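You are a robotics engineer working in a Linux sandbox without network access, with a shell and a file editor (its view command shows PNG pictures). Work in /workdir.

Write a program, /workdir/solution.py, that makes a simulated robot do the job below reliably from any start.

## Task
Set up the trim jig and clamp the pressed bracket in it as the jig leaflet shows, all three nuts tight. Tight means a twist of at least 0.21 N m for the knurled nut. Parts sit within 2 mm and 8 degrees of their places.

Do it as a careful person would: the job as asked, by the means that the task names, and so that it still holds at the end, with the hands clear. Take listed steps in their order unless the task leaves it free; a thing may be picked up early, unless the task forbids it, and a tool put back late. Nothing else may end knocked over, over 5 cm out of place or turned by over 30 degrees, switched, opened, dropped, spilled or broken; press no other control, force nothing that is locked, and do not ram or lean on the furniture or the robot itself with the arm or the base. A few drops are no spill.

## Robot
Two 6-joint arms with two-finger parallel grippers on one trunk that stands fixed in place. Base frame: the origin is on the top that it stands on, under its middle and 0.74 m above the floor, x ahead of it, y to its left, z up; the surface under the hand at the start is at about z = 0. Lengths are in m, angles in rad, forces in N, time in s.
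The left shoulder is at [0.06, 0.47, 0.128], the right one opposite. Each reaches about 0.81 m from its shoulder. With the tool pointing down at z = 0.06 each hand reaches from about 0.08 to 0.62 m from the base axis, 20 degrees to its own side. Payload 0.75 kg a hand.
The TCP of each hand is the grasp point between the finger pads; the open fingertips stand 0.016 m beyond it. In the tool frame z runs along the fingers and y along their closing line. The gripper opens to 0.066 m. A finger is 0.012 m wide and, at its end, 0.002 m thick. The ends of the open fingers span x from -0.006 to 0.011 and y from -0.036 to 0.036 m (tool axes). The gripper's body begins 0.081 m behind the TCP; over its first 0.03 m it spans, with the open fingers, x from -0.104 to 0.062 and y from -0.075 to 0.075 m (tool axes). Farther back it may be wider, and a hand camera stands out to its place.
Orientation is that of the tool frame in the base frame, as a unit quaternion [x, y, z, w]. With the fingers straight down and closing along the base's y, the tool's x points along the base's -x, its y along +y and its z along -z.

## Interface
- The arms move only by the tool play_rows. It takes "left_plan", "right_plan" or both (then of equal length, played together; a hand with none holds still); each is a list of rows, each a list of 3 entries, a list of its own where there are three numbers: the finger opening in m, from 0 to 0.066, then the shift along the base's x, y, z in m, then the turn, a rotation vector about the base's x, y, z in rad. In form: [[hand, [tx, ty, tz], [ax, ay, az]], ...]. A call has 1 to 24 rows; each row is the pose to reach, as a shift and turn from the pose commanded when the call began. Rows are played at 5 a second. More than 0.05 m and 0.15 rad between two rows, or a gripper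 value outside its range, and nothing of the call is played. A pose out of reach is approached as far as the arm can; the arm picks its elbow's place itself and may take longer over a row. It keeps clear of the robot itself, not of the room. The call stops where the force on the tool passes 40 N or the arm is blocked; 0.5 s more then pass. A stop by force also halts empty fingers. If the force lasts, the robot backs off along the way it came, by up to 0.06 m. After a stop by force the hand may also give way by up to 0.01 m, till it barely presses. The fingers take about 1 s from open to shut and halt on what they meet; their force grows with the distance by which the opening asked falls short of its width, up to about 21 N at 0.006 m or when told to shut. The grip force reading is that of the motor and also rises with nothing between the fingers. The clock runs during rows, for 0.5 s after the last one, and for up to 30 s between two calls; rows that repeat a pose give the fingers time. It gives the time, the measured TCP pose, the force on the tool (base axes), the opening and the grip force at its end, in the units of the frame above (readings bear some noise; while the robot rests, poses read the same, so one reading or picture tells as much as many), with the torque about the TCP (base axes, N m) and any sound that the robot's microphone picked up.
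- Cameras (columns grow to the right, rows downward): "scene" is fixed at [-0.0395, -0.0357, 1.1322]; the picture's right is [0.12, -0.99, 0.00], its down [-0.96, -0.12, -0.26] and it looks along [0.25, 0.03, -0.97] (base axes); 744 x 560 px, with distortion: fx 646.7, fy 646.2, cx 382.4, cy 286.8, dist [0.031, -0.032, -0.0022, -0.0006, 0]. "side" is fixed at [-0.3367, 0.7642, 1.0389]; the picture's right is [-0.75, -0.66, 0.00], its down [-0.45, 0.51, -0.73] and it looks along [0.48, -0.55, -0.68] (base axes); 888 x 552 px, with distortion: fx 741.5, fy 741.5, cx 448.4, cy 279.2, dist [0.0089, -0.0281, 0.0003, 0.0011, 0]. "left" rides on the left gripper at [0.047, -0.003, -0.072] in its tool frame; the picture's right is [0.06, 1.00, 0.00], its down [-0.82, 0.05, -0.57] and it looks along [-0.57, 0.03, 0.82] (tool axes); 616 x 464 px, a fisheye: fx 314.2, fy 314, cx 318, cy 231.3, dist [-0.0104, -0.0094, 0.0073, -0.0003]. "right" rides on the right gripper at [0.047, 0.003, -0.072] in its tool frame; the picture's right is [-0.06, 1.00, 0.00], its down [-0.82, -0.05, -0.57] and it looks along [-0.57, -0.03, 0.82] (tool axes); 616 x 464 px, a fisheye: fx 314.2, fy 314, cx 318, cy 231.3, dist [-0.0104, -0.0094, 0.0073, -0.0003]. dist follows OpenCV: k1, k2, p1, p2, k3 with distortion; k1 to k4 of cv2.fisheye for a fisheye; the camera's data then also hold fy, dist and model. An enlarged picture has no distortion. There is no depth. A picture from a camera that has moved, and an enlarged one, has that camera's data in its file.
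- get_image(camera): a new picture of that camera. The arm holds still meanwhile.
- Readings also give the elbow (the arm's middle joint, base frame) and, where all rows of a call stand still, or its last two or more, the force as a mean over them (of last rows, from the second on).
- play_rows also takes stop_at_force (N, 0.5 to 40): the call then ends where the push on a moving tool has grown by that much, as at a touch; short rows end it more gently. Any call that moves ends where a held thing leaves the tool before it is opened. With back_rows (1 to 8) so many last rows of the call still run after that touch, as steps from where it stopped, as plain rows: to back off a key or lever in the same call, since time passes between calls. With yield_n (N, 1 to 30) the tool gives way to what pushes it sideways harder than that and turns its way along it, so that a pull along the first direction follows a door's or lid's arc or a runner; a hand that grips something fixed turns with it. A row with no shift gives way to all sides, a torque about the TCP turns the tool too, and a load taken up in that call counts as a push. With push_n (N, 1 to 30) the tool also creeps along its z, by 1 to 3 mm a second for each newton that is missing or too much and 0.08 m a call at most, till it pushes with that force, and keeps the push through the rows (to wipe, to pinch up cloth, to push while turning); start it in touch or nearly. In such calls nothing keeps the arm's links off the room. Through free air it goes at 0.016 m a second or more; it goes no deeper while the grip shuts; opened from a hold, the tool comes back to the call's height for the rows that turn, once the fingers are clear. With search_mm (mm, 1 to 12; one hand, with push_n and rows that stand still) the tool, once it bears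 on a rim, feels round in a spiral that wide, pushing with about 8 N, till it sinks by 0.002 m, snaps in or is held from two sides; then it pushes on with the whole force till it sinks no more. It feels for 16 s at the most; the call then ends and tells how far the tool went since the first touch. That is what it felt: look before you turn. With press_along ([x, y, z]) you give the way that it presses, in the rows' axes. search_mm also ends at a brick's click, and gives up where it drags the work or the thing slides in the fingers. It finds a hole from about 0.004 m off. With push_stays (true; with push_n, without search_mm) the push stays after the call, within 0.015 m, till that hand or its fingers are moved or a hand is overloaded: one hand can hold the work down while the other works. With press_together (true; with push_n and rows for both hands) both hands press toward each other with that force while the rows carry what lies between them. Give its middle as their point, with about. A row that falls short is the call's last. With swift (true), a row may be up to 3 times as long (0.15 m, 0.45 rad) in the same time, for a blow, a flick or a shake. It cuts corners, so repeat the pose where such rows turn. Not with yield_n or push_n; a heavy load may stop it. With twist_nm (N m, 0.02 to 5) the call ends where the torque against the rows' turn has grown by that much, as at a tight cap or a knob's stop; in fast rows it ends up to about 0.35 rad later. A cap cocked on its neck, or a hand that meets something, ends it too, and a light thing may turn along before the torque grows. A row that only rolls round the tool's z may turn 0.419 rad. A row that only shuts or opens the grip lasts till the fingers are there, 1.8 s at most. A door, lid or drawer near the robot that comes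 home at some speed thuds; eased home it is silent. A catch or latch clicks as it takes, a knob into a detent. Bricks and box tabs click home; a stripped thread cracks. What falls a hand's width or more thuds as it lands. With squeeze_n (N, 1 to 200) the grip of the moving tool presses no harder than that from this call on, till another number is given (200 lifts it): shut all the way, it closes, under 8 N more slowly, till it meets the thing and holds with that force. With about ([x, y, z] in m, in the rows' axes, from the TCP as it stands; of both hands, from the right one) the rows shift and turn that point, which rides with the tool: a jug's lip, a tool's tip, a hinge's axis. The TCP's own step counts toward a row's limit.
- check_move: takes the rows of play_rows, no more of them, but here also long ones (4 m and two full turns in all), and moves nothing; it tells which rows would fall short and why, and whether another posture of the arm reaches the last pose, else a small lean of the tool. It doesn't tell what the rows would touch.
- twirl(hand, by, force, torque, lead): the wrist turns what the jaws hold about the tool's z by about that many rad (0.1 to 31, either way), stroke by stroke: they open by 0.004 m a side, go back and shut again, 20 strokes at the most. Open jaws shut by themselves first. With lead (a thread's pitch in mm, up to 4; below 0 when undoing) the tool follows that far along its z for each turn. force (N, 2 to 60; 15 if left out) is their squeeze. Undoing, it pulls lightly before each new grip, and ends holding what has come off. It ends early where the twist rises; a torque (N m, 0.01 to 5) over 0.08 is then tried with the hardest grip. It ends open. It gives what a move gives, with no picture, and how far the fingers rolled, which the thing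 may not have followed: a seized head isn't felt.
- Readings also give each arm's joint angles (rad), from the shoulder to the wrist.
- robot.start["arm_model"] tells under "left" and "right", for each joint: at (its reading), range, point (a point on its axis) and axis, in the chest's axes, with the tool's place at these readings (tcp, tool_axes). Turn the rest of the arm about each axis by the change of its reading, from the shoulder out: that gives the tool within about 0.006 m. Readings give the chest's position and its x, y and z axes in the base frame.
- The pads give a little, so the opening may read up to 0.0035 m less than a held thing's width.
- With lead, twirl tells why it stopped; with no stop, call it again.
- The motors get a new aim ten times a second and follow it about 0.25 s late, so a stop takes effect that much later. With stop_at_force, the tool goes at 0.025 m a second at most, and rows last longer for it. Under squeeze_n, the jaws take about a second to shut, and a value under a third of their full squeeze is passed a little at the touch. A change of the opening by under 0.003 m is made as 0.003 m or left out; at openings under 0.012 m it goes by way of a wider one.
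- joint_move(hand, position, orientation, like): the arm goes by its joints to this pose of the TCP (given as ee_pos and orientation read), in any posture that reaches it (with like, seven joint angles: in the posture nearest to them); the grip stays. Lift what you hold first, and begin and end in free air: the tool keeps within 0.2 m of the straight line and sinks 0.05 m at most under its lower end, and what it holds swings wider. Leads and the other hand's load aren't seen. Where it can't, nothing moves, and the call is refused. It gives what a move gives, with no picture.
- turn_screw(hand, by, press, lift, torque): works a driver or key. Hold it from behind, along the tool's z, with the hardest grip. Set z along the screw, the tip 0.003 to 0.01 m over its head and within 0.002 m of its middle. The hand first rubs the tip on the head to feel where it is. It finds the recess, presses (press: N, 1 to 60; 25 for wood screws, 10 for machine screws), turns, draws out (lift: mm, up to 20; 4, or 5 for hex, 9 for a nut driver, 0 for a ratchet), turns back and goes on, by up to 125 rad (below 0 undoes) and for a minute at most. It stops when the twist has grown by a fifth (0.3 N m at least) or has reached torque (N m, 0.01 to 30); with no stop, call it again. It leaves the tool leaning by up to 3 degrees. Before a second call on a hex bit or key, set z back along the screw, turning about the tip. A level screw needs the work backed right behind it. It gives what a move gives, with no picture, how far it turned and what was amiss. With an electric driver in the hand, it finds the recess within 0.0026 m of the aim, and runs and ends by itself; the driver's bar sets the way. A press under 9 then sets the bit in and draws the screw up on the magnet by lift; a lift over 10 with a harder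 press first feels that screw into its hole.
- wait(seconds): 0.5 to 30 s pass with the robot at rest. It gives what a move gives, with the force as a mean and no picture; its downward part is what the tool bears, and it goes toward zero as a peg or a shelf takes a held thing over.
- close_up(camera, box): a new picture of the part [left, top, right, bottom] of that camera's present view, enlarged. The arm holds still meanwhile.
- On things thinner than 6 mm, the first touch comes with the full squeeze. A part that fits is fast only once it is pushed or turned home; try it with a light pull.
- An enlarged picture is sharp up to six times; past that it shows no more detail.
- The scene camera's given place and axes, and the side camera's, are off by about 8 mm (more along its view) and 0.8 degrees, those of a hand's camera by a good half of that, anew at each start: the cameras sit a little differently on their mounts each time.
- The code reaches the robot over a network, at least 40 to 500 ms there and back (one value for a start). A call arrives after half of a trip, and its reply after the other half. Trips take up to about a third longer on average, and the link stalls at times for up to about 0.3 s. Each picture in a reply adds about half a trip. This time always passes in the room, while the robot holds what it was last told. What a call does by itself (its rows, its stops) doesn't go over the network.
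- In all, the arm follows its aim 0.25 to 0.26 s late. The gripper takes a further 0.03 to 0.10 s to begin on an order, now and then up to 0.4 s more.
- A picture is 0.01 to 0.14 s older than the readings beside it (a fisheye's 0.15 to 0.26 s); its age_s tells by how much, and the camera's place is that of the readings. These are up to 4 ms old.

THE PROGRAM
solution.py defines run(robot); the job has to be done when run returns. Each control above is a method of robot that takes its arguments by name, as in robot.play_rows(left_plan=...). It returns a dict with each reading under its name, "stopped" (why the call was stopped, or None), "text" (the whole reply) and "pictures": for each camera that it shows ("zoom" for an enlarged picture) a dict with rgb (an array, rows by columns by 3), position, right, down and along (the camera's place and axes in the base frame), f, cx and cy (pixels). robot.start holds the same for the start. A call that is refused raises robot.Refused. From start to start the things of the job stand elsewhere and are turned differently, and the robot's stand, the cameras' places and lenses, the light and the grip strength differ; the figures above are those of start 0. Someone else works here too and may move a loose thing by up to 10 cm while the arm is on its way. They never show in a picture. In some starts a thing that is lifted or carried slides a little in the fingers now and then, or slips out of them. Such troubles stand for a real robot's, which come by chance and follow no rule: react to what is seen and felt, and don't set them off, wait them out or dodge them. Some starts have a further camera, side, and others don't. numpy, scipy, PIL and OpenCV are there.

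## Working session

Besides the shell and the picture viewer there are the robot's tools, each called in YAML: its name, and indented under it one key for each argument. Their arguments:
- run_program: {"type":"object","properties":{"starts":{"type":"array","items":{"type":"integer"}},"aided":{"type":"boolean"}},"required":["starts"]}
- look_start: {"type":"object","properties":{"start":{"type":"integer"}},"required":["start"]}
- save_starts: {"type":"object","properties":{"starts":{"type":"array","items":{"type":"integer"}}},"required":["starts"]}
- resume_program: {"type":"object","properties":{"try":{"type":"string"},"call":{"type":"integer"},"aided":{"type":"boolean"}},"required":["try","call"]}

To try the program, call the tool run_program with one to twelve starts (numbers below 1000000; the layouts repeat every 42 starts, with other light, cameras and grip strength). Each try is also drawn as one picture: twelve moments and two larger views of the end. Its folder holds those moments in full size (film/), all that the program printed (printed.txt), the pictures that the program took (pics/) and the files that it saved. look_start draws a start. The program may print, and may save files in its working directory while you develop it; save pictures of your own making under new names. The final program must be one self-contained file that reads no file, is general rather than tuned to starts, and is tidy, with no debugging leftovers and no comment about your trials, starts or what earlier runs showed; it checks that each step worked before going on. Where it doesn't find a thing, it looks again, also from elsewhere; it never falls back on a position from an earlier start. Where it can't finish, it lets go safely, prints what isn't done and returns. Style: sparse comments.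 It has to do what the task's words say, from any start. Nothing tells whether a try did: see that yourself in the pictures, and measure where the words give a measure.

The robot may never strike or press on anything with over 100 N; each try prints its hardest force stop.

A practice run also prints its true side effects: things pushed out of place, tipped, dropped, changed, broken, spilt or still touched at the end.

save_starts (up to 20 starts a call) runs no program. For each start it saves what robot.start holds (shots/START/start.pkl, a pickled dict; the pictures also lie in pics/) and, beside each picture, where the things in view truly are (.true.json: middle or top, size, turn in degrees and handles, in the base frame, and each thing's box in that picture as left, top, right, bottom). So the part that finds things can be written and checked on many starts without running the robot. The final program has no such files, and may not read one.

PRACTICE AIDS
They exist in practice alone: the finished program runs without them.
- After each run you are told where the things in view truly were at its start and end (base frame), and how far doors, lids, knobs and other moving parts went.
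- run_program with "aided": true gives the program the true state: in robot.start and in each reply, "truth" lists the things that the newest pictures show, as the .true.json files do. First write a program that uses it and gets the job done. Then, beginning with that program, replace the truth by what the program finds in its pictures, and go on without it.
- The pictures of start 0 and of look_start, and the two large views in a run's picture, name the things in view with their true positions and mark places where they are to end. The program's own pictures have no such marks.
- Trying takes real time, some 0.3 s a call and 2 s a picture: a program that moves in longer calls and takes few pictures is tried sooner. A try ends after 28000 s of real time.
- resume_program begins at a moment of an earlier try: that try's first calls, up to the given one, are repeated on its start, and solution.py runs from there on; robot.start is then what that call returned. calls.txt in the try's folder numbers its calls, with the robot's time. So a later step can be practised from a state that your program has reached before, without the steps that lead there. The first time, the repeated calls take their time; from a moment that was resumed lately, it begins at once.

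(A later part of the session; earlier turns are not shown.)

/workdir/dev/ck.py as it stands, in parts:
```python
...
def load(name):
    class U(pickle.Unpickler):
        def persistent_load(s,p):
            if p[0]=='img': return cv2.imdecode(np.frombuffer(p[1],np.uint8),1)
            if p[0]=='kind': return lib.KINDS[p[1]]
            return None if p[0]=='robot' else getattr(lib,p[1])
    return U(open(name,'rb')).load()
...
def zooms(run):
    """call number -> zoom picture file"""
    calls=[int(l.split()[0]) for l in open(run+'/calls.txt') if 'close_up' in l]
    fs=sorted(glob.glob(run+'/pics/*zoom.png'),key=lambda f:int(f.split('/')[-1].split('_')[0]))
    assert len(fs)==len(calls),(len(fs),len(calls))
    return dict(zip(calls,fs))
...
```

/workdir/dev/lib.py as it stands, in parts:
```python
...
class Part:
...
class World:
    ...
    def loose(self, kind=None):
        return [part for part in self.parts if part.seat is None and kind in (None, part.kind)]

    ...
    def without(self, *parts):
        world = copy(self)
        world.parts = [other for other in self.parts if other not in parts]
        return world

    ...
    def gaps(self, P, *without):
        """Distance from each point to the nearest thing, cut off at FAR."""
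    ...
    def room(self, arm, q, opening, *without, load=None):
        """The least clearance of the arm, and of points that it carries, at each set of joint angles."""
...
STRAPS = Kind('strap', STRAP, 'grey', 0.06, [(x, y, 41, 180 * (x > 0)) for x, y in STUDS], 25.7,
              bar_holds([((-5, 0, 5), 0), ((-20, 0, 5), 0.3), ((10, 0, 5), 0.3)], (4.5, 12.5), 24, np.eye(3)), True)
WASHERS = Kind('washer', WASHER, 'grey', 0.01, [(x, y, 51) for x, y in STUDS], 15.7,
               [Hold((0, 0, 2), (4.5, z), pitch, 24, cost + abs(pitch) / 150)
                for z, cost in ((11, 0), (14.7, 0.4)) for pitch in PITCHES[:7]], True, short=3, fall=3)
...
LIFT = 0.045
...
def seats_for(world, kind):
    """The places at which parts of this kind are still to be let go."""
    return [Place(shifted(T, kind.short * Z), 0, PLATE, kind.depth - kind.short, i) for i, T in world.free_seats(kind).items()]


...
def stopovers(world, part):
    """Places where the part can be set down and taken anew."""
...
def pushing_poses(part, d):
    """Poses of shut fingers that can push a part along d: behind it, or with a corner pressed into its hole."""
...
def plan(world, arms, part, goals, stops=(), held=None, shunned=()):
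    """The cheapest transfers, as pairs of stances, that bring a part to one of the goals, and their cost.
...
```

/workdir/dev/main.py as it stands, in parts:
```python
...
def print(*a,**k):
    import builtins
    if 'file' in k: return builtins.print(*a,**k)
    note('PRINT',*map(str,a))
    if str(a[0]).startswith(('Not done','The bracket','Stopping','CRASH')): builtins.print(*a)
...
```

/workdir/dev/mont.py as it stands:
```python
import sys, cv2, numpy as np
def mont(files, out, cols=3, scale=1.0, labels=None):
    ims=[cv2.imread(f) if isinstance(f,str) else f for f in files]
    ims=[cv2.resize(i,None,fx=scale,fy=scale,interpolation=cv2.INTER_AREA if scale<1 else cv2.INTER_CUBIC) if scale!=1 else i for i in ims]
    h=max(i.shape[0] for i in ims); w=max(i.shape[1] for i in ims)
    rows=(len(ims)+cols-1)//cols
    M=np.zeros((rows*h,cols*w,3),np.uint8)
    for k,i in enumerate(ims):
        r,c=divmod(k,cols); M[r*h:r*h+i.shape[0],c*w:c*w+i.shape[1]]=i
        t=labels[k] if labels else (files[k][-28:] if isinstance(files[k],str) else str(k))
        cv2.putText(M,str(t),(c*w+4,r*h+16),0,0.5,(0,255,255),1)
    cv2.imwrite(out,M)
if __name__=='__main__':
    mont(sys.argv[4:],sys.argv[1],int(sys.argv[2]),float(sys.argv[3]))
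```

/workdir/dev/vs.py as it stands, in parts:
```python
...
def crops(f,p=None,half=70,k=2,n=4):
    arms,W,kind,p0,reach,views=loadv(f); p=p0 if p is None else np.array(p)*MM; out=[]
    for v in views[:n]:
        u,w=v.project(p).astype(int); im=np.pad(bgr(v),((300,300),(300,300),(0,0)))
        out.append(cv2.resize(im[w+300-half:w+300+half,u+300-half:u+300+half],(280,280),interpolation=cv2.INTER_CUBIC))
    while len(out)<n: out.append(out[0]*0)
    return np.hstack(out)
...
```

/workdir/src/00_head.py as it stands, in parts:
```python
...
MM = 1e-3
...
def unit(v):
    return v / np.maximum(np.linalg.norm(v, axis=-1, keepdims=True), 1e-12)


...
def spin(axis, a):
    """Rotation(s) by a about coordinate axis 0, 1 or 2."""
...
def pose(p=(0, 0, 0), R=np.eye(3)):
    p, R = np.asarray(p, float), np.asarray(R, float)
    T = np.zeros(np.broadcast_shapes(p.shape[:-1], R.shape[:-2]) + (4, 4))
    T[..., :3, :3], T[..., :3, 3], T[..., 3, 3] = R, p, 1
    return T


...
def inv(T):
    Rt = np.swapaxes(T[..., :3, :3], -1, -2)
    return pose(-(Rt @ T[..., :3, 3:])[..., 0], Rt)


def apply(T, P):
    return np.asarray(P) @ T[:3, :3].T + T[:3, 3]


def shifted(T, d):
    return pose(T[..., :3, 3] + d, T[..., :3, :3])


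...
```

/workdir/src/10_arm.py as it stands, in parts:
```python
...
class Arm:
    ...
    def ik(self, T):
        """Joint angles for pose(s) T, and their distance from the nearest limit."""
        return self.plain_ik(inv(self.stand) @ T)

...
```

View /workdir/runs/043_start164/film.png

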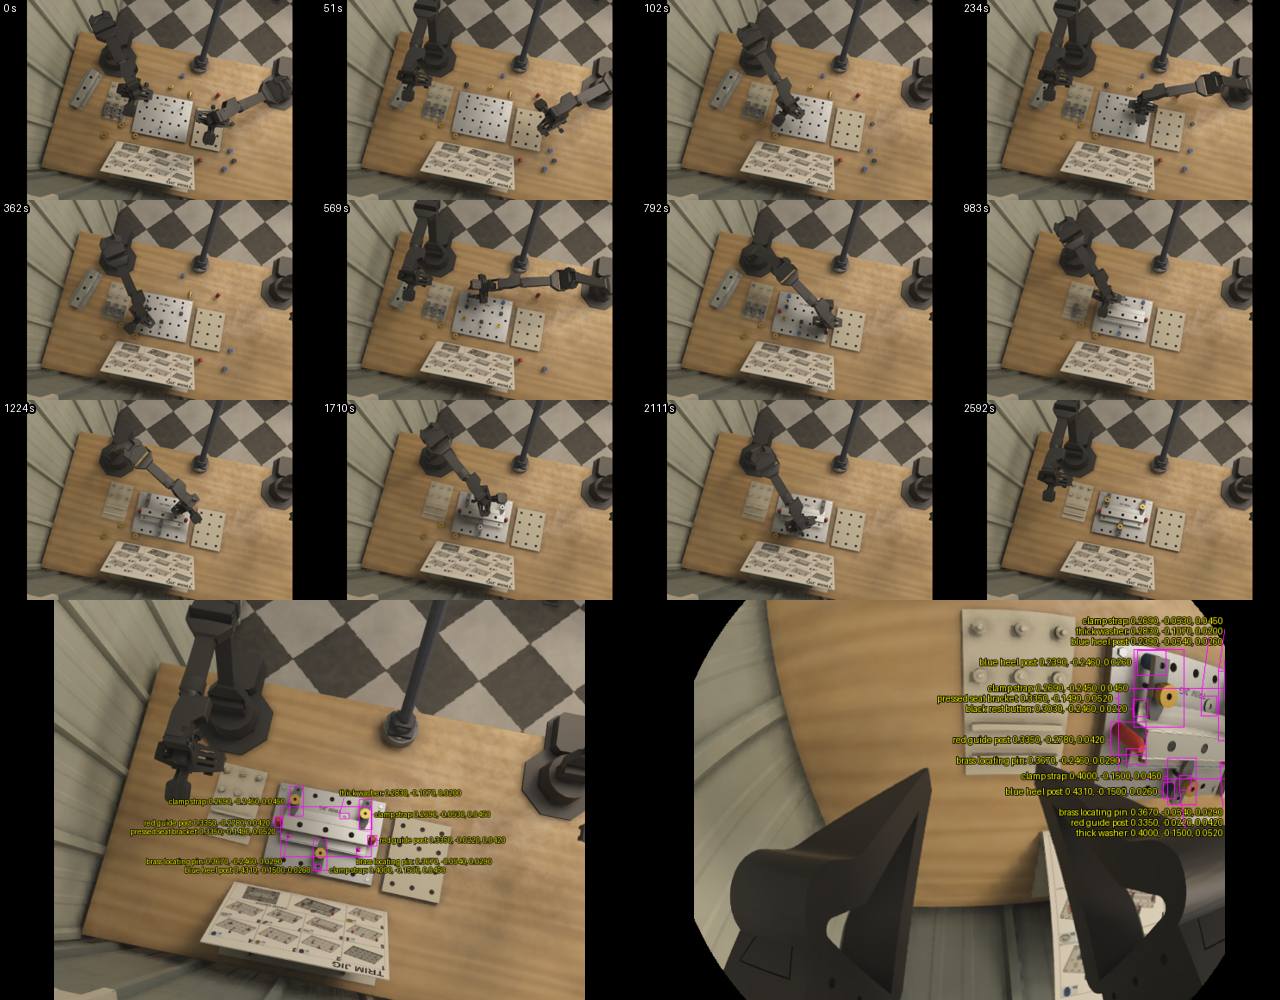

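```bash
cd /workdir; grep -n -E "snug|tighten|-- nut" runs/043_start164/log.txt | cut -c1-170; echo; grep -n -E "== install strap" runs/043_start158/log.txt; awk '/== install strap/{f=1} f' runs/043_start158/log.txt | grep -E "DROP|TROUBLE|find|--|shoved" | cut -c1-150 | head -50; ls runs/043_start158/*.pkl
```

```text
367:712 -- nut r(434,-365,23 t0 o42) r(408,-155,85 t0 o42)
388:769 snug 1.0 55.35
389:769 -- nut r(501,-447,22 t0 o42) r(280,-58,85 t0 o42)
410:827 snug 1.0 55.52
411:827 -- nut r(466,-277,22 t0 o42) r(279,-250,85 t0 o42)
432:882 snug 1.0 55.38
436:898 tighten [0.   0.22 0.31 0.31 0.37 0.33 0.32 0.26 0.15 0.08] 26.5
441:918 tighten [ 0.    0.25  0.28  0.23  0.22  0.17  0.05 -0.03] 26.9
446:935 tighten [0.   0.31 0.42 0.43] 27.6
451:950 tighten [0.   0.2  0.27 0.22 0.22 0.12 0.06] 26.9
456:966 tighten [0.   0.31 0.37 0.4 ] 26.5

195:372 == install strap 102.29
372 -- strap r(416,-384,33 t0 o39) r(269,-251,58 t0 o39)
380 DROP strap 0.0 [ 312.61 -183.76  106.46] [-22.22 -27.5  106.46]
382 TROUBLE the strap is not where it should be 
393 find strap 1.17 [ 282.31 -182.89   47.04] 39.25
402 find strap 1.2 [ 282.74 -183.13   46.82] 39.98
402 -- strap r(417,-476,33 t0 o39) r(269,-251,58 t0 o39)
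419 -- strap r(417,-430,33 t0 o39) r(273,-59,58 t0 o39)
428 TROUBLE the strap is not where it should be stopped in row 5 (right hand): the held thing left the tool; the commanded pose is now the measured on
439 find strap 1.03 [ 407.35 -399.55   26.15] 63.75
448 find strap 0.98 [ 408.15 -395.01   18.7 ] 112.49
448 find strap 0.97 [ 409.64 -406.64   22.33] 70.16
448 find strap 0.96 [ 408.59 -407.78   25.1 ] 69.47
448 find strap 0.96 [ 405.55 -405.41   18.55] 70.1
448 find strap 0.93 [ 405.68 -410.98   32.04] 69.34
448 find strap 0.92 [ 455.15 -438.68   10.44] 2.32
448 find strap 0.92 [ 454.95 -421.05    9.32] 0.0
448 find strap 0.89 [ 405.   -406.32   20.9 ] 69.03
448 find strap 0.87 [ 440.54 -439.52   20.41] 0.0
448 find strap 0.87 [ 458.83 -437.37   11.65] 3.42
448 find strap 0.87 [ 440.12 -450.41   20.37] 0.0
448 find strap 0.87 [ 440.38 -439.65   20.36] 0.0
448 find strap 0.86 [ 446.88 -440.84   11.96] 3.95
448 find strap 0.93 [ 411.19 -412.43   16.43] 95.2
457 find strap 1.14 [ 408.91 -407.48   26.52] 64.62
457 -- strap r(269,-182,52 t40 o39) r(409,-158,58 t0 o39)
475 TROUBLE the strap is not where it should be 
485 find strap 1.01 [ 407.56 -407.3    25.47] 66.23
494 find strap 1.02 [ 402.12 -409.91   29.78] 67.51
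494 find strap 1.06 [ 376.85 -409.39   22.07] 66.68
494 find strap 0.98 [ 408.11 -405.12   20.73] 67.15
494 find strap 0.96 [ 407.93 -405.85   22.18] 67.63
494 find strap 0.95 [ 455.   -440.05   11.26] 4.03
494 find strap 0.89 [ 405.53 -410.94   32.72] 66.8
494 find strap 0.9 [ 440.48 -449.81   20.47] 0.0
494 find strap 0.89 [ 441.49 -449.27   20.26] 0.0
494 find strap 0.88 [ 441.1  -440.71   22.05] 2.58
494 find strap 0.87 [ 441.56 -440.87   20.33] 0.0
494 find strap 0.87 [ 455.27 -446.47   14.6 ] 6.51
494 find strap 1.0 [ 412.42 -404.47   20.39] 66.33
503 find strap 1.04 [ 409.95 -404.76   20.06] 67.15
503 find strap 0.99 [ 410.09 -406.2    23.35] 67.62
503 find strap 0.99 [ 401.93 -410.31   30.65] 67.03
503 find strap 0.95 [ 408.3  -404.38   18.83] 67.96
503 find strap 0.91 [ 406.13 -410.66   32.03] 67.25
503 find strap 0.92 [ 455.1  -437.77   10.25] 3.01
503 find strap 0.85 [ 412.61 -409.93   32.03] 67.11
503 find strap 0.87 [ 442.42 -440.05   20.29] 0.0
503 find strap 0.87 [ 440.57 -439.28   20.27] 0.0
503 find strap 0.87 [ 442.07 -446.92   20.34] 0.0
503 find strap 0.85 [ 438.49 -449.36   24.44] 4.53
runs/043_start158/ck.pkl
runs/043_start158/t1015.pkl
runs/043_start158/t282.pkl
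runs/043_start158/t344.pkl
runs/043_start158/t354.pkl
runs/043_start158/t382.pkl
runs/043_start158/t428.pkl
runs/043_start158/t475.pkl
runs/043_start158/t725.pkl
runs/043_start158/v1025.pkl
runs/043_start158/v293.pkl
runs/043_start158/v354.pkl
runs/043_start158/v393.pkl
runs/043_start158/v439.pkl
runs/043_start158/v485.pkl
runs/043_start158/v736.pkl
runs/043_start158/w0.pkl
```

```bash
cd /workdir; cat src/50_plan.py
```

```text
# ---------------------------------------------------------------- planning how a part gets to its seat

LIFT = 0.045
GAPES = (15 * MM, 7 * MM)
FINGERTIP = np.array([(x, 0, FINGER[-1, 0]) for x in FINGER[-1, 1:3]])


class Place:
    """A pose for a part. One on a fixture is reached by sliding down over the depth."""

    def __init__(self, T, cost=0.0, fixture=None, depth=0.0, seat=None):
        self.T, self.cost, self.fixture, self.depth, self.seat = T, cost, fixture, depth, seat


class Stance:
    """How an arm holds a part at a place."""

    def __init__(self, arm, hold, place, symmetry, opening):
        self.arm, self.hold, self.place, self.symmetry, self.opening = arm, hold, place, symmetry, opening
        self.tool = place.T @ symmetry @ hold.G


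def way_in(T):
    """The direction from which open fingers come to pose(s) T: as nearly from above as they can."""
    return unit(Z - T[..., 2:3, 1] * T[..., :3, 1])


def reach_costs(arm, T, mass):
    """The cost of working at tool poses T, as far as the arm alone goes."""
    margin = np.minimum(arm.ik(T)[1], arm.ik(shifted(T, LIFT * way_in(T)))[1] + 0.03)
    tilt = np.arccos(np.clip(-T[..., 2, 2], -1, 1))
    burden = 50 * mass ** 2 * ramp(np.linalg.norm(T[..., :2, 3] - arm.base[:2], axis=-1), 0.52, 0.6)
    cost = 0.3 * tilt ** 2 + 0.5 * ramp(margin, 0.25, 0) ** 2 + np.abs(T[..., 2, 1]) + burden
    return np.where((margin > 0) & (tilt < 1.15) & (np.abs(T[..., 2, 1]) < 0.6), cost, np.inf)


def room_costs(world, arm, T, width, *without):
    """The cost of the narrowness at tool poses T and above them, and the best opening for each."""
    poses = shifted(T[:, None], np.array([0, 0.3, 1])[:, None] * LIFT * way_in(T)[:, None])
    q = arm.ik(poses)[0].reshape(-1, 6)
    costs, openings = np.full(len(T), np.inf), np.zeros(len(T))
    shut = world.room(arm, q[::3], width, *without)
    for gape, extra in zip(GAPES, (0, 0.25)):
        if costs.min() > extra + 0.1:
            opening = min(width + gape, OPEN)
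            room = np.minimum(shut, world.room(arm, q, opening, *without).reshape(len(T), -1).min(1))
            cost = np.where(room > 0.6 * MM, extra + 0.8 * ramp(room, 0.009, 0) ** 2 + ramp(room, 0.003, 0), np.inf)
            openings[cost < costs], costs = opening, np.minimum(cost, costs)
    return costs, openings


def is_free(world, part, T, margin):
    """Whether the other loose parts leave room for the part at pose T and above it."""
    P = apply(T, part.kind.skin) + np.arange(0.003, LIFT, 0.007)[:, None, None] * Z
    return all(other.kind.shape.distance(apply(inv(other.T), P)).min() > margin for other in world.parts
               if other is not part and other.seat is None and np.linalg.norm(other.middle - T[:3, 3]) < 0.25)


def seats_for(world, kind):
    """The places at which parts of this kind are still to be let go."""
    return [Place(shifted(T, kind.short * Z), 0, PLATE, kind.depth - kind.short, i) for i, T in world.free_seats(kind).items()]


def table_spots(world, part, count):
    """Free spots on the table: spread out, roomy and near the middle."""
    P = level_grid((0.13, -0.4), (0.52, 0.45), 0.0, 0.01).reshape(-1, 3)
    reach = np.linalg.norm((part.kind.skin - part.kind.centre)[:, :2], axis=1).max()
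    around = np.vstack([circle(0, 0, 12, r / MM, 12)[:, :3] for r in np.linspace(0.01, reach + 0.028, 4)])
    room = world.gaps(P[:, None] + around, part).min(1)
    worth = np.where(room > 3 * MM, room * 10 - np.abs(P[:, 1] - 0.01), -np.inf)
    spots = []
    while len(spots) < count and worth.max() > -np.inf:
        spots.append(P[worth.argmax()])
        worth[np.linalg.norm(P - spots[-1], axis=1) < 0.06 + 0.025 * len(spots)] = -np.inf
    return spots


def stopovers(world, part):
    """Places where the part can be set down and taken anew."""
    kind, places = part.kind, []
    if kind in PEGS:
        wanted = [tuple(np.round(T[:2, 3] / MM)) for peg in PEGS for T in peg.seats]
        holes = [(PLATE, at(*xy, 6), 0.3) for xy in HOLES if xy not in wanted]
        holes += [(RACK, at(*xy, 7), 0.1) for xy in RACK_HOLES if RACK in world.fixtures]
        places += [Place(world.fixtures[fixture] @ T, cost, fixture, kind.depth) for fixture, T, cost in holes]
    for p in table_spots(world, part, 6):
        if part.T[2, 2] < -0.9 and kind in (RESTS, NUTS):
            places.append(Place(pose(p + kind.shape.box[1, 2] * Z, spin(0, np.pi)), 0.3))
        for yaw in np.arange(8) * np.pi / 4:
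            if kind not in PEGS and (yaw == 0 or not kind.round):
                places.append(Place(flat(*p[:2], yaw), 0.1))
            if kind in PEGS or kind is NUTS:
                R = spin(2, yaw) @ spin(1, np.pi / 2)
                places.append(Place(pose(p + kind.shape.box[1, 0] * Z - R @ kind.centre, R), 0.6))
    return [place for place in places if is_free(world, part, place.T, 4 * MM)]


def pushing_poses(part, d):
    """Poses of shut fingers that can push a part along d: behind it, or with a corner pressed into its hole."""
    skin, centre = apply(part.T, part.kind.skin), apply(part.T, part.kind.centre)
    lane = skin[np.abs((skin - centre) @ np.cross(Z, d)) < 6 * MM] - centre
    rear = lane[lane @ d < (lane @ d).min() + 2 * MM]
    behind = centre + ((rear @ d).min() - 6.5 * MM) * d + max(rear[:, 2].max() - 7 * MM, lane[:, 2].min() + 2 * MM) * Z
    hole = np.r_[part.T[:2, 3], skin[:, 2].max() - 3 * MM] - 1.5 * MM * d
    for R in spin(2, np.arctan2(d[1], d[0]) + np.array([0.5, -0.5]) * np.pi):
        for lean in (0 * X, 0.3 * X, -0.3 * X, 0.3 * Y, -0.3 * Y):
            yield False, pose(behind, R @ turn(lean) @ DOWN) @ pose(-FINGERTIP.mean(0))
        if part.kind in (STRAPS, WASHERS, NUTS) and abs(part.T[2, 2]) > 0.9:
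            for lean, corner in zip((-0.55, 0.55), FINGERTIP):
                yield True, pose(hole, R @ spin(1, lean) @ DOWN) @ pose(-corner)


def shove_by(world, arms, part, move):
    """An arm and two poses of its shut fingers between which they push a part by so much, or None."""
    skin, others = apply(part.T, part.kind.skin) + 2 * MM * Z, world.without(part)
    if others.gaps(skin + np.linspace(0, move, 5)[:, None]).min() < min(others.gaps(skin).min(), 0) - MM:
        return None
    way = np.vstack([LIFT * Z, 0.3 * LIFT * Z, np.linspace(0, move + 4 * MM * unit(move), 5)])
    for (hooked, start), arm in product(sorted(pushing_poses(part, unit(move)), key=lambda p: p[0]), arms):
        q, margin = arm.ik(shifted(start, way))
        if margin.min() > 0.05 and others.room(arm, q, 0).min() > MM and (hooked or world.room(arm, q[:3], 0).min() > MM):
            return arm, *shifted(start, way[[2, -1]] - hooked * 4 * MM * Z)
    return None


def plan_shove(world, arms, part):
    """A shove after which the part can be picked, or else one that brings it further into the open."""
    others = world.without(part)
    foot = np.r_[part.middle[:2], apply(part.T, part.kind.skin)[:, 2].min()]
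    around = np.array([np.vstack([circle(0, 0, z, r, 16)[:, :3] for r in (8, 18, 26, 34)]) for z in range(8, 70, 8)]) + foot

    def openness(move):
        return np.clip(others.gaps(around + move).min(0), 0, 6 * MM).mean() - 0.01 * np.linalg.norm(move)

    moves = [length * spin(2, a) @ X for length in (0.01, 0.02, 0.035, 0.055) for a in np.arange(24) * np.pi / 12]
    shoves = ((move, shove) for move in sorted(moves, key=openness, reverse=True) if (shove := shove_by(world, arms, part, move)))
    fallback, spots = None, stopovers(world, part)
    for move, shove in islice(shoves, 10):
        if plan(others, arms, Part(part.kind, shifted(part.T, move)), spots)[1]:
            return shove
        if not fallback and openness(move) > openness(0 * X):
            fallback = shove
    return fallback


def plan(world, arms, part, goals, stops=(), held=None, shunned=()):
    """The cheapest transfers, as pairs of stances, that bring a part to one of the goals, and their cost.

    held is the arm and hold where the part is in a hand already. Collisions are checked only where it matters."""
    kind = part.kind
    goals = [goal for goal in goals if is_free(world, part, goal.T, 1.5 * MM)]
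    if not goals or not (held or is_free(world, part, part.T, -1.5 * MM)):
        return np.inf, None
    places = [Place(part.T), *stops, *goals]
    holds = ([held[1]] if held else []) + kind.holds
    grips = [(arm, hold) for arm in arms for hold in holds]
    tools = np.array([place.T for place in places])[:, None, None] @ kind.symmetries @ np.array([h.G for h in holds])[:, None]
    costs = np.concatenate([reach_costs(arm, tools, kind.mass) for arm in arms], 1)
    for i, place in enumerate(places):
        if place.seat is not None:
            costs[i, [not hold.final for _, hold in grips]] = np.inf
    for arm, T in shunned:
        alike = np.abs(tools - T).max((-2, -1)) < 0.3
        alike &= np.linalg.norm(tools[..., :3, 3] - T[:3, 3], axis=-1) < 0.012
        costs[:, arms.index(arm) * len(holds):][:, :len(holds)] += 0.7 * alike
    checked = {}
    if held:
        costs[0] = np.inf
        costs[0, grips.index(held), 0], checked[0, grips.index(held)] = 0, np.zeros(len(kind.symmetries))
    fixed = np.array([hold.cost + 1 for _, hold in grips])
    extra = np.array([place.cost for place in places])
    while True:
        least = costs.min(2)
        ways = least[:, None] + least[None] + fixed
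        step = ways.min(2) + extra
        step[len(places) - len(goals):] = step[:, 0] = np.inf
        total, paths = step[0], [[0, i] for i in range(len(places))]
        for _ in range(3 * bool(stops)):
            via = (total[:, None] + step).argmin(0)
            longer = total[via] + step[via, np.arange(len(places))]
            paths = [paths[v] + [i] if longer[i] < total[i] else paths[i] for i, v in enumerate(via)]
            total = np.minimum(total, longer)
        goal = len(places) - len(goals) + total[-len(goals):].argmin()
        if total[goal] == np.inf:
            return np.inf, None
        used = [(i, ways[a, b].argmin()) for a, b in zip(paths[goal], paths[goal][1:]) for i in (a, b)]
        unchecked = [key for key in used if key not in checked]
        if not unchecked:
            break
        for i, g in unchecked[:1] + [key for key in unchecked[1:] if key[0] == goal]:
            (arm, hold), possible = grips[g], np.isfinite(costs[i, g])
            checked[i, g] = np.zeros(len(possible))
            narrow, checked[i, g][possible] = room_costs(world, arm, tools[i, g % len(holds), possible], hold.width, part)
            costs[i, g, possible] += narrow
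    stances = [Stance(*grips[g], places[i], kind.symmetries[k := costs[i, g].argmin()], checked[i, g][k]) for i, g in used]
    return total[goal], list(zip(stances[::2], stances[1::2]))
```

```bash
cd /workdir; cat dev/vs.py; cat dev/t10.py; cd dev; python3 - <<'E'
from vs import *
import cv2
im=crops('../runs/043_start158/v485.pkl',(412,-402,24),55)
cv2.imwrite('/tmp/m.png',im) if im is not None else 0
E
```

```text
from ck import *
def loadv(f):
    arms,W,kind,p,reach,vs=load(f); views=[]
    for d in vs:
        v=View.__new__(View); v.__dict__.update(d); v.cache={}; views.append(v)
    return arms,W,kind,p,reach,views
def crops(f,p=None,half=70,k=2,n=4):
    arms,W,kind,p0,reach,views=loadv(f); p=p0 if p is None else np.array(p)*MM; out=[]
    for v in views[:n]:
        u,w=v.project(p).astype(int); im=np.pad(bgr(v),((300,300),(300,300),(0,0)))
        out.append(cv2.resize(im[w+300-half:w+300+half,u+300-half:u+300+half],(280,280),interpolation=cv2.INTER_CUBIC))
    while len(out)<n: out.append(out[0]*0)
    return np.hstack(out)
if __name__=='__main__':
    cv2.imwrite('/tmp/m.png',np.vstack([crops('../runs/040_start128/v941.pkl',(320,-130,30),130),crops('../runs/040_start130/v1054.pkl',(300,-110,30),130),crops('../runs/040_start130/v1032.pkl',(390,-75,26),70),crops('../runs/040_start132/v555.pkl',(301,112,14),90)]))
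from vs import *
import sys,time,resource
old={l.split()[0]:l.split('old')[1].split('NEW')[0].split(None,1)[1].strip() for f in ('/tmp/p1','/tmp/p2') for l in open(f) if 'old' in l}
for f in sys.argv[1:]:
    arms,W,kind,p,reach,views=loadv(f)
    if kind.colour!='grey': continue
    def show(found,n):
        out=[];seen=[]
        for m,T in sorted(found,key=lambda f:-f[0]):
            c=apply(T,kind.centre)
            if any(np.linalg.norm(c-s)<0.03 for s in seen) or any(o.kind.shape.distance(apply(inv(o.T),[c]))[0]<MM for o in W.parts) or m<0.95: continue
            seen.append(c); out.append('%.2f %s t%.0f'%(m,' '.join(map(str,(c/MM).round().astype(int))),np.degrees(angle(T[:3,2],Z))))
        return ' | '.join(out[:n])
    t=time.time(); new=[(m,T) for m,k,T in find_parts([kind],views,W,p[:2]-reach,p[:2]+reach,True)]
    o=old.get(f[17:-4],'?'); n=show(new,2)
    try: a=[float(x) for x in o.split()[:4]]; b=[float(x) for x in n.split()[:4]]; same=np.abs(np.array(a[1:])-b[1:]).max()<3 and b[0]>a[0]-0.03 and '|' not in n
    except Exception: same=False
    if not same: print(f[17:-4],kind.name[:3],'old',o,'   NEW %.0fs'%(time.time()-t),n,flush=True)
print('maxrss',resource.getrusage(0).ru_maxrss/1e3)
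```

```bash
cd /workdir/dev; python3 - <<'E'
from vs import *
import cv2
cv2.imwrite('/tmp/m.png',np.vstack([crops('../runs/043_start158/v485.pkl',(412,-402,24),100),crops('../runs/043_start158/v439.pkl',(412,-402,24),100),crops('../runs/043_start164/v469.pkl',(288,-111,24),90)]))
E
```

```text
(no output)
```

View /tmp/m.png

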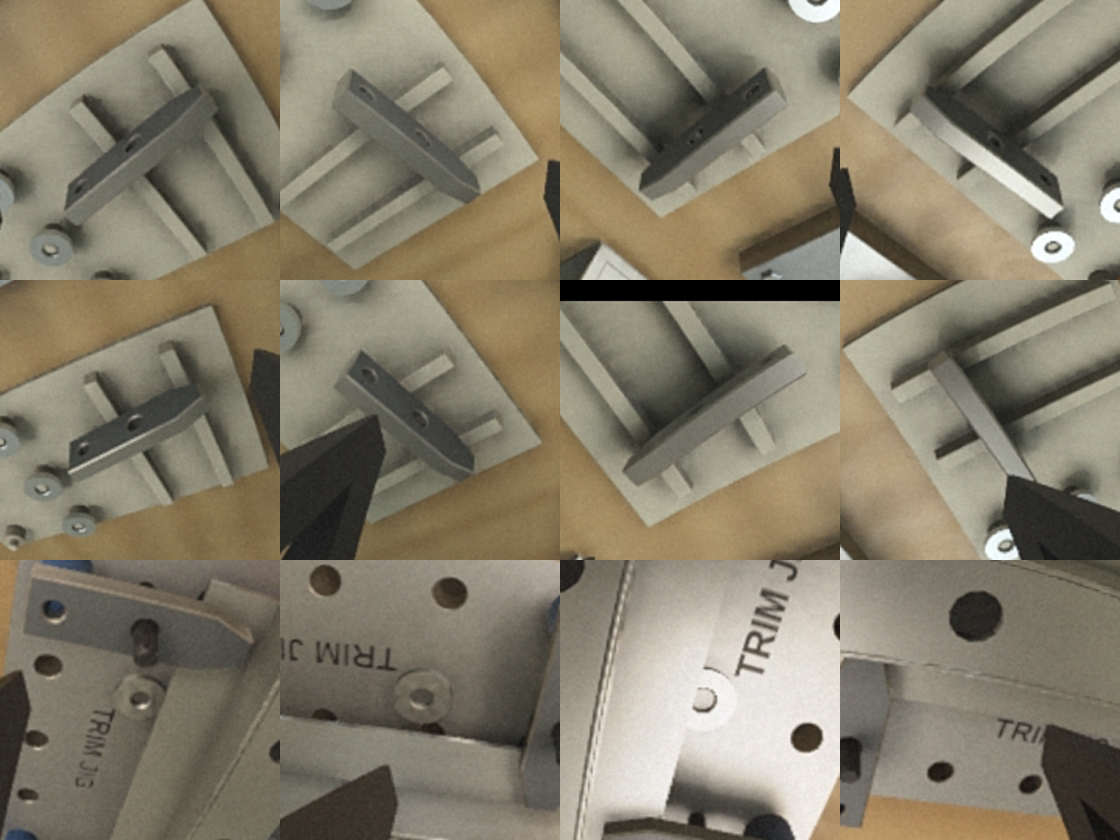

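```bash
cd /workdir/dev; cat t8.py | head -30; ls ../runs/043_start164/*.pkl; sed -n 1,60p ck.py; cat ../src/15_shapes.py | sed -n 95,165p
```

```text
from ck import *
import time
for f,kind in (('../runs/040_start130/t1488.pkl',NUTS),('../runs/040_start128/t511.pkl',STRAPS),('../runs/041_start135/ck.pkl',STRAPS)):
  arms,W=load(f); goals=seats_for(W,kind)
  for part in W.loose(kind):
    T0=part.T
    for it in range(5):
        t=time.time(); c=min(plan(W,arms,p,goals,stopovers(W,p))[0] for p in W.loose(kind)); rel=(apply(inv(W.plate),part.middle)/MM).round()
        if c<np.inf: print(f[8:],rel,'plan',round(c,1)); break
        d=plan_shove(W,arms,part)
        print(f[8:],rel,round(part.T[2,2],1), d and (d[0].name,((d[2]-d[1])[:2,3]/MM).round(),round(np.degrees(angle(d[1][:3,2],-Z)))), round(time.time()-t,1),flush=True)
        if not d: break
        mv=(d[2]-d[1])[:3,3]; part.T=shifted(part.T,mv-unit(mv)*4*MM)
    part.T=T0
../runs/043_start164/ck.pkl
../runs/043_start164/t282.pkl
../runs/043_start164/t373.pkl
../runs/043_start164/t458.pkl
../runs/043_start164/t502.pkl
../runs/043_start164/t520.pkl
../runs/043_start164/t547.pkl
../runs/043_start164/t566.pkl
../runs/043_start164/t595.pkl
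../runs/043_start164/v294.pkl
../runs/043_start164/v384.pkl
../runs/043_start164/v469.pkl
../runs/043_start164/v513.pkl
../runs/043_start164/v532.pkl
../runs/043_start164/v557.pkl
../runs/043_start164/v577.pkl
../runs/043_start164/v606.pkl
../runs/043_start164/w0.pkl
from lib import *
import lib, pickle
np.set_printoptions(precision=2,suppress=True,linewidth=170)
def load(name):
    class U(pickle.Unpickler):
        def persistent_load(s,p):
            if p[0]=='img': return cv2.imdecode(np.frombuffer(p[1],np.uint8),1)
            if p[0]=='kind': return lib.KINDS[p[1]]
            return None if p[0]=='robot' else getattr(lib,p[1])
    return U(open(name,'rb')).load()
def bgr(v): return np.ascontiguousarray(v.rgb[:,:,::-1])
def planimg(v,z,low,high,cell,grid=0.05,gain=1):
    im,ok=plan_view(v,v.rgb,low,high,z,cell); im=np.ascontiguousarray(np.clip(im[::-1,::-1,::-1]*float(gain),0,255).astype(np.uint8)); H,W=im.shape[:2]
    for x in np.arange(np.ceil(low[0]/grid),high[0]/grid)*grid:
        r=int(round(H-1-(x-low[0])/cell)); im[r,::4]=(0,255,255); cv2.putText(im,'%.0f'%(x*1e3),(0,r-2),0,0.35,(0,255,255))
    for y in np.arange(np.ceil(low[1]/grid),high[1]/grid)*grid:
        c=int(round(W-1-(y-low[1])/cell)); im[::4,c]=(0,255,255); cv2.putText(im,'%.0f'%(y*1e3),(c+2,10),0,0.35,(0,255,255))
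    return im
import json,glob
def from_pic(f,arm,width=0.066):
    d=json.load(open(f[:-4]+'.json')); d['rgb']=np.ascontiguousarray(cv2.imread(f)[:,:,::-1])
    if arm: arm.width=width
    return View(d,arm)
def draw(v,items,others=(),k=1.0,crop=None,im=None):
    im=bgr(v) if im is None else im
    if k!=1: im=cv2.resize(im,None,fx=k,fy=k,interpolation=cv2.INTER_CUBIC)
    for shape,T in items:
        p=Probes(v,shape,T,0.001,others)
        if not p.count: continue
        for uv,n,s in zip(p.uv,p.normal,p.support(T)):
            c=((uv+0.5)*k-0.5)*16; t=n[::-1]*(1,-1)*24
            cv2.line(im,tuple((c-t).astype(int)),tuple((c+t).astype(int)),(0,255,0) if s>0.3 else (255,0,255),1,cv2.LINE_AA,4)
    if crop is not None:
        u=(v.project(crop[0])*k).astype(int); h=crop[1]; im=np.pad(im,((h,h),(h,h),(0,0))); u=np.clip(u,0,np.array(im.shape[1::-1])-2*h); im=im[u[1]:u[1]+2*h,u[0]:u[0]+2*h].copy()
    return im
from mont import mont
def frame_plan(v,T,z,low,high,cell,grid=10):
    xs,ys=(np.arange(a,b,cell) for a,b in zip(low,high))
    P=np.stack(np.broadcast_arrays(xs[None],ys[::-1,None],z),-1)*1e-3
    im=np.ascontiguousarray(sample(v.rgb,v.project(apply(T,P)))[:,:,::-1]); H,W=im.shape[:2]
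    for x in np.arange(np.ceil(low[0]/grid),high[0]/grid)*grid:
        c=min(int(round((x-low[0])/cell)),W-1); im[::4,c]=(0,255,255); cv2.putText(im,'%.0f'%x,(c+2,H-3),0,0.35,(0,255,255))
    for y in np.arange(np.ceil(low[1]/grid),high[1]/grid)*grid:
        r=max(H-1-int(round((y-low[1])/cell)),0); im[r,::4]=(0,255,255); cv2.putText(im,'%.0f'%y,(2,r-2),0,0.35,(0,255,255))
    return im
def zooms(run):
    """call number -> zoom picture file"""
    calls=[int(l.split()[0]) for l in open(run+'/calls.txt') if 'close_up' in l]
    fs=sorted(glob.glob(run+'/pics/*zoom.png'),key=lambda f:int(f.split('/')[-1].split('_')[0]))
    assert len(fs)==len(calls),(len(fs),len(calls))
    return dict(zip(calls,fs))
def save_state(name,o):
    class P(pickle.Pickler):
        def persistent_id(s,o):
            if type(o).__name__=="Kind" : return ("kind",o.name)
            if isinstance(o,Shape): return ("cls",[k for k,x in vars(lib).items() if x is o][0])
    with open(name,'wb') as f: P(f,4).dump(o)
def desc(s): 
    return '%s(%.0f,%.0f,%.0f t%.0f o%.0f)'%(s.arm.name[0],*s.tool[:3,3]/MM,np.degrees(angle(s.tool[:3,2],-Z)),s.opening/MM)


class Shape:
    """Solids, each at its pose, and further edges such as those of holes."""

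    def __init__(self, solids, marks=(), marks_only=False):
        self.solids = [s if isinstance(s, tuple) else (s, np.eye(4)) for s in solids]
        self.outlined = [] if marks_only else self.solids
        self.marks = np.vstack([np.zeros((0, 6)), *marks])
        corners = np.vstack([apply(T, np.array(np.meshgrid(*solid.box.T)).reshape(3, -1).T)
                             for solid, T in self.solids])
        self.box = np.array([corners.min(0), corners.max(0)])
        self.middle, self.radius = self.box.mean(0), np.linalg.norm(self.box[1] - self.box[0]) / 2

    def distance(self, P, far=0.025):
        """Signed distance, cut off at far."""
        gap = np.full(P.shape[:-1], far)
        for solid, T in self.solids:
            Q = apply(inv(T), P)
            near = ((Q > solid.box[0] - far) & (Q < solid.box[1] + far)).all(-1)
            if near.any():
                gap[near] = np.minimum(gap[near], solid.distance(Q[near]))
        return gap

    def edges(self, eye):
        return np.vstack([self.marks] + [moved(T, solid.edges(apply(inv(T), eye))) for solid, T in self.outlined])


def at(x, y, z=0.0):
    return pose(np.array([x, y, z]) * MM)


SPIGOT = [(4.4, 0), (5.9, 1.5), (5.9, 12)]
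REST = Shape([Turned(SPIGOT + [(11, 12), (11, 31), (10, 32)])])
PIN = Shape([Turned(SPIGOT + [(11, 12), (11, 32), (4.4, 32), (4.4, 37.4), (1.2, 46)])])
HEEL = Shape([Turned(SPIGOT + [(11, 12), (11, 34.8), (3, 34.8), (3, 38.6), (1.8, 40)])])
GUIDE = Shape([Turned(SPIGOT + [(10.35, 12), (10.35, 60), (5.3, 72)])])
NUT = Shape([Turned([(9, 0), (9, 6), (14, 6), (14, 17)])], [circle(0, 0, z, 4.2) for z in (0, 17)])
WASHER = Shape([Turned([(12, 0), (12, 4)])], [circle(0, 0, z, 5.2) for z in (0, 4)])
STRAP = Shape([Slab([(-42, -12), (22, -12), (38, -6), (38, 6), (22, 12), (-42, 12)], 0.5, 9.5, 3)],
              [circle(x, 0, z, r) for x, r in ((0, 5.35), (-32, 4.7)) for z in (0, 10)])
HAT = [(-46, 0), (46, 0), (46, 3), (20, 3), (18.5, 29.2), (-18.5, 29.2), (-20, 3), (-46, 3)]
PIN_HOLES = Shape([(Slab(HAT, -116, 116, 7), pose(R=spin(0, np.pi / 2)))], [circle(32, y, 3.1, 4.9) for y in (-96, 96)], True)
BRACKET = Shape(PIN_HOLES.solids, [PIN_HOLES.marks] + [circle(0, y, 29.3, 7.5) for y in (-70, 0, 70)])
STUD = Turned([(3.2, 18), (3.2, 30), (3.9, 31), (3.9, 65.5), (2.6, 66.7)])
BOLT = Turned([(7, 18), (7, 23)])

PLATE_TOP = 18 * MM
HOLES = [(x, y) for x in (-96, -32, 32, 96) for y in (-96, -48, 0, 48, 96)] + [(0, 128), (0, -128)]
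STUDS = [(64, 0), (-64, 96), (-64, -96)]
PLATE_HOLES = np.array([(x, y, 18) for x, y in HOLES]) * MM
PLATE = Shape([Slab(oblong(115, 150), 0, 18, 12, [(x, y, 6.3) for x, y in HOLES])] + [(STUD, at(*s)) for s in STUDS]
              + [(BOLT, at(*b)) for b in oblong(102, 138)], [circle(x, y, 18, 6.3, 16) for x, y in HOLES])

RACK_HOLES = [(x, y) for x in (-81, -27, 27, 81) for y in (-54, 0, 54)]
RACK = Shape([Slab(oblong(106, 78), 0, 19, 10, [(x, y, 6.5) for x, y in RACK_HOLES])],
             [circle(x, y, 19, 6.5, 16) for x, y in RACK_HOLES])
PEDESTAL, SPIKE = Turned([(8, 4), (8, 15), (3.3, 15), (3.3, 19)]), Turned([(8, 4), (8, 14), (3.3, 14), (3.3, 22)])
RAIL = Slab(oblong(4, 58), 4, 15, 8)
TRAY = Shape([Slab(oblong(105, 65), 0, 4, 6), (RAIL, at(35, 0)), (RAIL, at(75, 0))]
             + [(solid, at(x, y)) for solid, x in ((PEDESTAL, -27), (SPIKE, -83)) for y in (-46, 0, 46)])
TRAY_PLACES = [(shape, at(x, y, 15)) for shape, x in ((STRAP, 57), (WASHER, -27)) for y in (-46, 0, 46)]
FULL_TRAY = Shape(TRAY.solids + [(shape.solids[0][0], T) for shape, T in TRAY_PLACES])
LEAFLET, LEAFLET_RANGE = (Shape([(Slab([(x, 2), (x + 142, 262), (185, 2)], -y, y), pose(R=spin(0, np.pi / 2)))])
                          for x, y in ((0, 211), (-30, 300)))
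LEAFLET_FOOT = Shape(LEAFLET.solids, [stroke((0, -140, 2), (0, 140, 2), 10)], True)
LEAFLET_RIM = Shape(LEAFLET.solids, [stroke((0, y, 2), (142, y, 262), 10) for y in (-211, 211)] + [LEAFLET_FOOT.marks], True)
MAST = Shape([Turned([(50, 0), (50, 115)]), (Turned([(32, 0), (32, 500)]), pose((-0.004, 0, 0.09), spin(1, -0.33)))])
SHOULDER = Shape([Turned([(108, 0), (108, 14), (78, 14), (78, 80), (62, 80), (62, 160)]),
                  (Slab(oblong(70, 55), 0, 65, 50), at(-140, 0))])
SHOULDER_GUARD = Shape([(Slab(oblong(153, 99), 0, 77, 50), at(-49, 0)), Turned([(68, 0), (68, 165)])])
```

```bash
cd /workdir/dev; cat > t11.py <<'E'
from ck import *
import time,sys
arms,W=load('../runs/043_start164/t566.pkl')
for p in W.parts:
    if p.kind in (WASHERS,STRAPS): print(p.kind.name,p.seat,apply(inv(W.plate),p.middle)/MM)
part=W.loose(WASHERS)[0] if W.loose(WASHERS) else None
if part is None:
    part=Part(WASHERS,pose((0.2878,-0.1112,0.018))); W.parts.append(part)
print(W.gaps(apply(part.T,WASHERS.skin),part).min()/MM)
others=W.without(part)
print('plan',plan(W,arms,part,seats_for(W,WASHERS),stopovers(W,part))[0])
for a in np.arange(24)*15:
    move=0.02*spin(2,np.radians(a))@X
    skin=apply(part.T,part.kind.skin)+2*MM*Z
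    g=others.gaps(skin+np.linspace(0,move,5)[:,None]).min()
    way=np.vstack([LIFT*Z,0.3*LIFT*Z,np.linspace(0,move+4*MM*unit(move),5)])
    best=[]
    for (hooked,start) in pushing_poses(part,unit(move)):
        r=max((others.room(arm,q,0).min() if m.min()>0.05 else -1) for arm in arms for q,m in [arm.ik(shifted(start,way))])
        best.append((r/MM,hooked))
    print(a,round(g/MM,1),max(b for b in best if b[1]),max(b for b in best if not b[1]))
E
python3 t11.py; grep -n "FINGER" ../src/10_arm.py ../src/00_head.py ../src/20_view.py| head; grep -n -A6 "^FINGER" ../src/*.py | head -20
```

```text
strap 2 [-66. -96.  46.]
strap 1 [-66.  96.  46.]
washer 1 [-64.  96.  53.]
strap 0 [66.  0. 46.]
washer 0 [64. -0. 53.]
washer None [-51.64  42.54  19.9 ]
-0.09978074173149984
plan inf
0 1.9 (np.float64(-16.741032616929168), True) (np.float64(0.9548805535428547), False)
15 1.9 (np.float64(-6.315611203629032), True) (np.float64(0.16376661487828087), False)
30 1.9 (np.float64(-5.9812654421323455), True) (np.float64(0.16376661487811356), False)
45 1.9 (np.float64(-5.981265442132422), True) (np.float64(-0.4497807417315949), False)
60 1.9 (np.float64(-5.9812654421322415), True) (np.float64(0.4964982766269797), False)
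75 1.9 (np.float64(-5.981265442132353), True) (np.float64(0.4964982766269936), False)
90 1.9 (np.float64(-4.06530941657279), True) (np.float64(0.49649827662706647), False)
105 1.9 (np.float64(-4.06530941657281), True) (np.float64(-0.7641785352269944), False)
120 1.9 (np.float64(-4.065309416572877), True) (np.float64(-1.2707632898946069), False)
135 1.9 (np.float64(-4.065309416572824), True) (np.float64(-1.2707632898946906), False)
150 1.9 (np.float64(-16.741032616929168), True) (np.float64(-1.5724145992572212), False)
165 1.9 (np.float64(-4.065309416572855), True) (np.float64(-1.5724145992572263), False)
180 1.9 (np.float64(-4.065309416572855), True) (np.float64(-1.572414599256923), False)
195 1.9 (np.float64(-5.475025213441298), True) (np.float64(-1.572414599257153), False)
210 1.9 (np.float64(-5.981265442132165), True) (np.float64(-1.5724145992571792), False)
225 1.9 (np.float64(-5.36708102755943), True) (np.float64(-1.5233098714723323), False)
240 1.9 (np.float64(-4.065309416572772), True) (np.float64(-1.5724145992571008), False)
255 1.9 (np.float64(-4.065309416572762), True) (np.float64(-0.764178535226963), False)
270 1.9 (np.float64(-4.065309416572791), True) (np.float64(0.49649827662701096), False)
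285 1.9 (np.float64(-4.065309416572852), True) (np.float64(0.4964982766270179), False)
300 1.9 (np.float64(-4.0653094165727826), True) (np.float64(0.4964982766270942), False)
315 1.9 (np.float64(-16.758601734844902), True) (np.float64(-0.2610436821974768), False)
330 1.9 (np.float64(-16.74103261692928), True) (np.float64(0.16376661487835947), False)
345 1.9 (np.float64(-6.825255835861375), True) (np.float64(0.16376661487817634), False)
../src/25_fit.py:3:FINGER = np.array([(-85, -30, 33, 6, 28), (-45, -25, 29, 6, 28), (-20, -16, 18, 2.5, 17),
../src/25_fit.py-4-                   (0, -6, 13, 0, 7.5), (16, 0, 9.5, 0, 2.2)]) * MM
../src/25_fit.py-5-
../src/25_fit.py-6-
../src/25_fit.py-7-def in_fingers(P, width, margin):
../src/25_fit.py-8-    """Whether points in the tool frame lie in a finger. FINGER rows: z, x from, x to, inner and outer face."""
../src/25_fit.py-9-    x0, x1, y0, y1 = (np.interp(P[..., 2], FINGER[:, 0], column) for column in FINGER.T[1:])
--
../src/40_world.py:23:FINGER_POINTS = finger_points()
../src/40_world.py-24-BODY_POINTS = np.vstack([shell((-36, -75, -108), (36, 75, -78), 15), shell((-110, -26, -138), (-36, 26, -93), 15),
../src/40_world.py-25-                         shell((36, -18, -95), (63, 18, -71), 13)]) * MM
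../src/40_world.py-26-
../src/40_world.py-27-
../src/40_world.py-28-def hand_points(opening):
../src/40_world.py-29-    """Points on the hand in the tool frame, and the room that each needs beyond what a fingertip needs."""
--
../src/50_plan.py:5:FINGERTIP = np.array([(x, 0, FINGER[-1, 0]) for x in FINGER[-1, 1:3]])
../src/50_plan.py-6-
../src/50_plan.py-7-
../src/50_plan.py-8-class Place:
```

```bash
cd /workdir/dev; awk '/== install strap/{f=1} /== install washer/{f=0} f' ../runs/043_start164/log.txt | grep -E "DROP|TROUBLE|find|--|relocate" | cut -c1-120;  awk '/== install strap/{f=1} /== install washer/{f=0} f' ../runs/043_start163/log.txt | grep -E "DROP|TROUBLE|find|--|relocate" | cut -c1-120
```

```text
362 -- strap r(362,-372,33 t0 o39) r(274,-250,58 t0 o39)
364 relocate 0.68 [0.6  0.23 0.51] 0.05
371 DROP strap 0.0 [ 286.98 -234.88  103.94] [-51.87 -81.07 103.94]
373 TROUBLE the strap is not where it should be 
384 find strap 1.23 [ 247.06 -197.16   23.75] 2.62
384 -- strap r(358,-464,33 t0 o39) r(274,-250,58 t0 o39)
387 relocate 0.64 [0.46 0.52 0.53] 0.06
401 relocate 0.71 [0.46 0.82 0.08] 0.17
401 -- strap r(360,-418,33 t0 o39) r(275,-58,58 t0 o39)
403 relocate 0.59 [ 1.26  0.04 -0.76] 0.14
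416 relocate 0.73 [0.33 0.48 0.19] 0.17
416 -- strap r(245,-190,36 t3 o39) r(413,-155,58 t0 o39)
418 relocate 0.68 [-0.59  0.13 -0.07] 2.34
431 relocate 0.64 [0.22 0.13 1.01] 1.96
431 -- strap r(404,-154,58 t0 o39) r(404,-154,58 t0 o39)
434 relocate 0.74 [-1.51 -0.38  0.45] 0.07
447 relocate 0.73 [-1.11 -0.55  0.6 ] 0.37
326 -- strap r(363,-366,33 t0 o39) r(275,-54,58 t0 o39)
328 relocate 0.77 [0.48 0.28 0.74] 0.04
335 DROP strap 0.0 [287.35 -71.32 105.21] [-52.47  78.58 105.21]
337 TROUBLE the strap is not where it should be 
348 find strap 1.17 [277.5  -86.48  45.62] 0.0
357 find strap 1.21 [277.26 -86.59  45.45] 2.37
357 -- strap r(358,-457,33 t0 o39) r(275,-246,58 t0 o39)
360 relocate 0.74 [0.39 0.23 0.9 ] 0.02
373 relocate 0.8 [0.36 0.8  0.4 ] 0.9
373 -- strap r(361,-411,33 t0 o39) r(404,-150,58 t0 o39)
375 relocate 0.77 [ 0.55 -0.04  0.58] 0.03
391 relocate 0.83 [-0.73 -0.42  0.28] 0.47
391 -- strap r(276,-86,59 t28 o31) r(273,-54,59 t28 o39)
393 relocate 0.86 [-0.66 -0.12  0.47] 0.08
410 relocate 0.89 [-0.76 -0.31 -0.01] 0.07
```

```bash
cd /workdir/dev; python3 - <<'E'
from ck import *
out=[]
for run,calls in (('../runs/043_start164',(401,416,447)),('../runs/043_start163',(373,391,410))):
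    z=zooms(run); row=[]
    for c in calls:
        k=min(z,key=lambda k:abs(k-c)); im=cv2.imread(z[k]); row.append(cv2.resize(im,(420,320)))
    out.append(np.hstack(row))
cv2.imwrite('/tmp/m.png',np.vstack(out))
E
```

```text
(no output)
```

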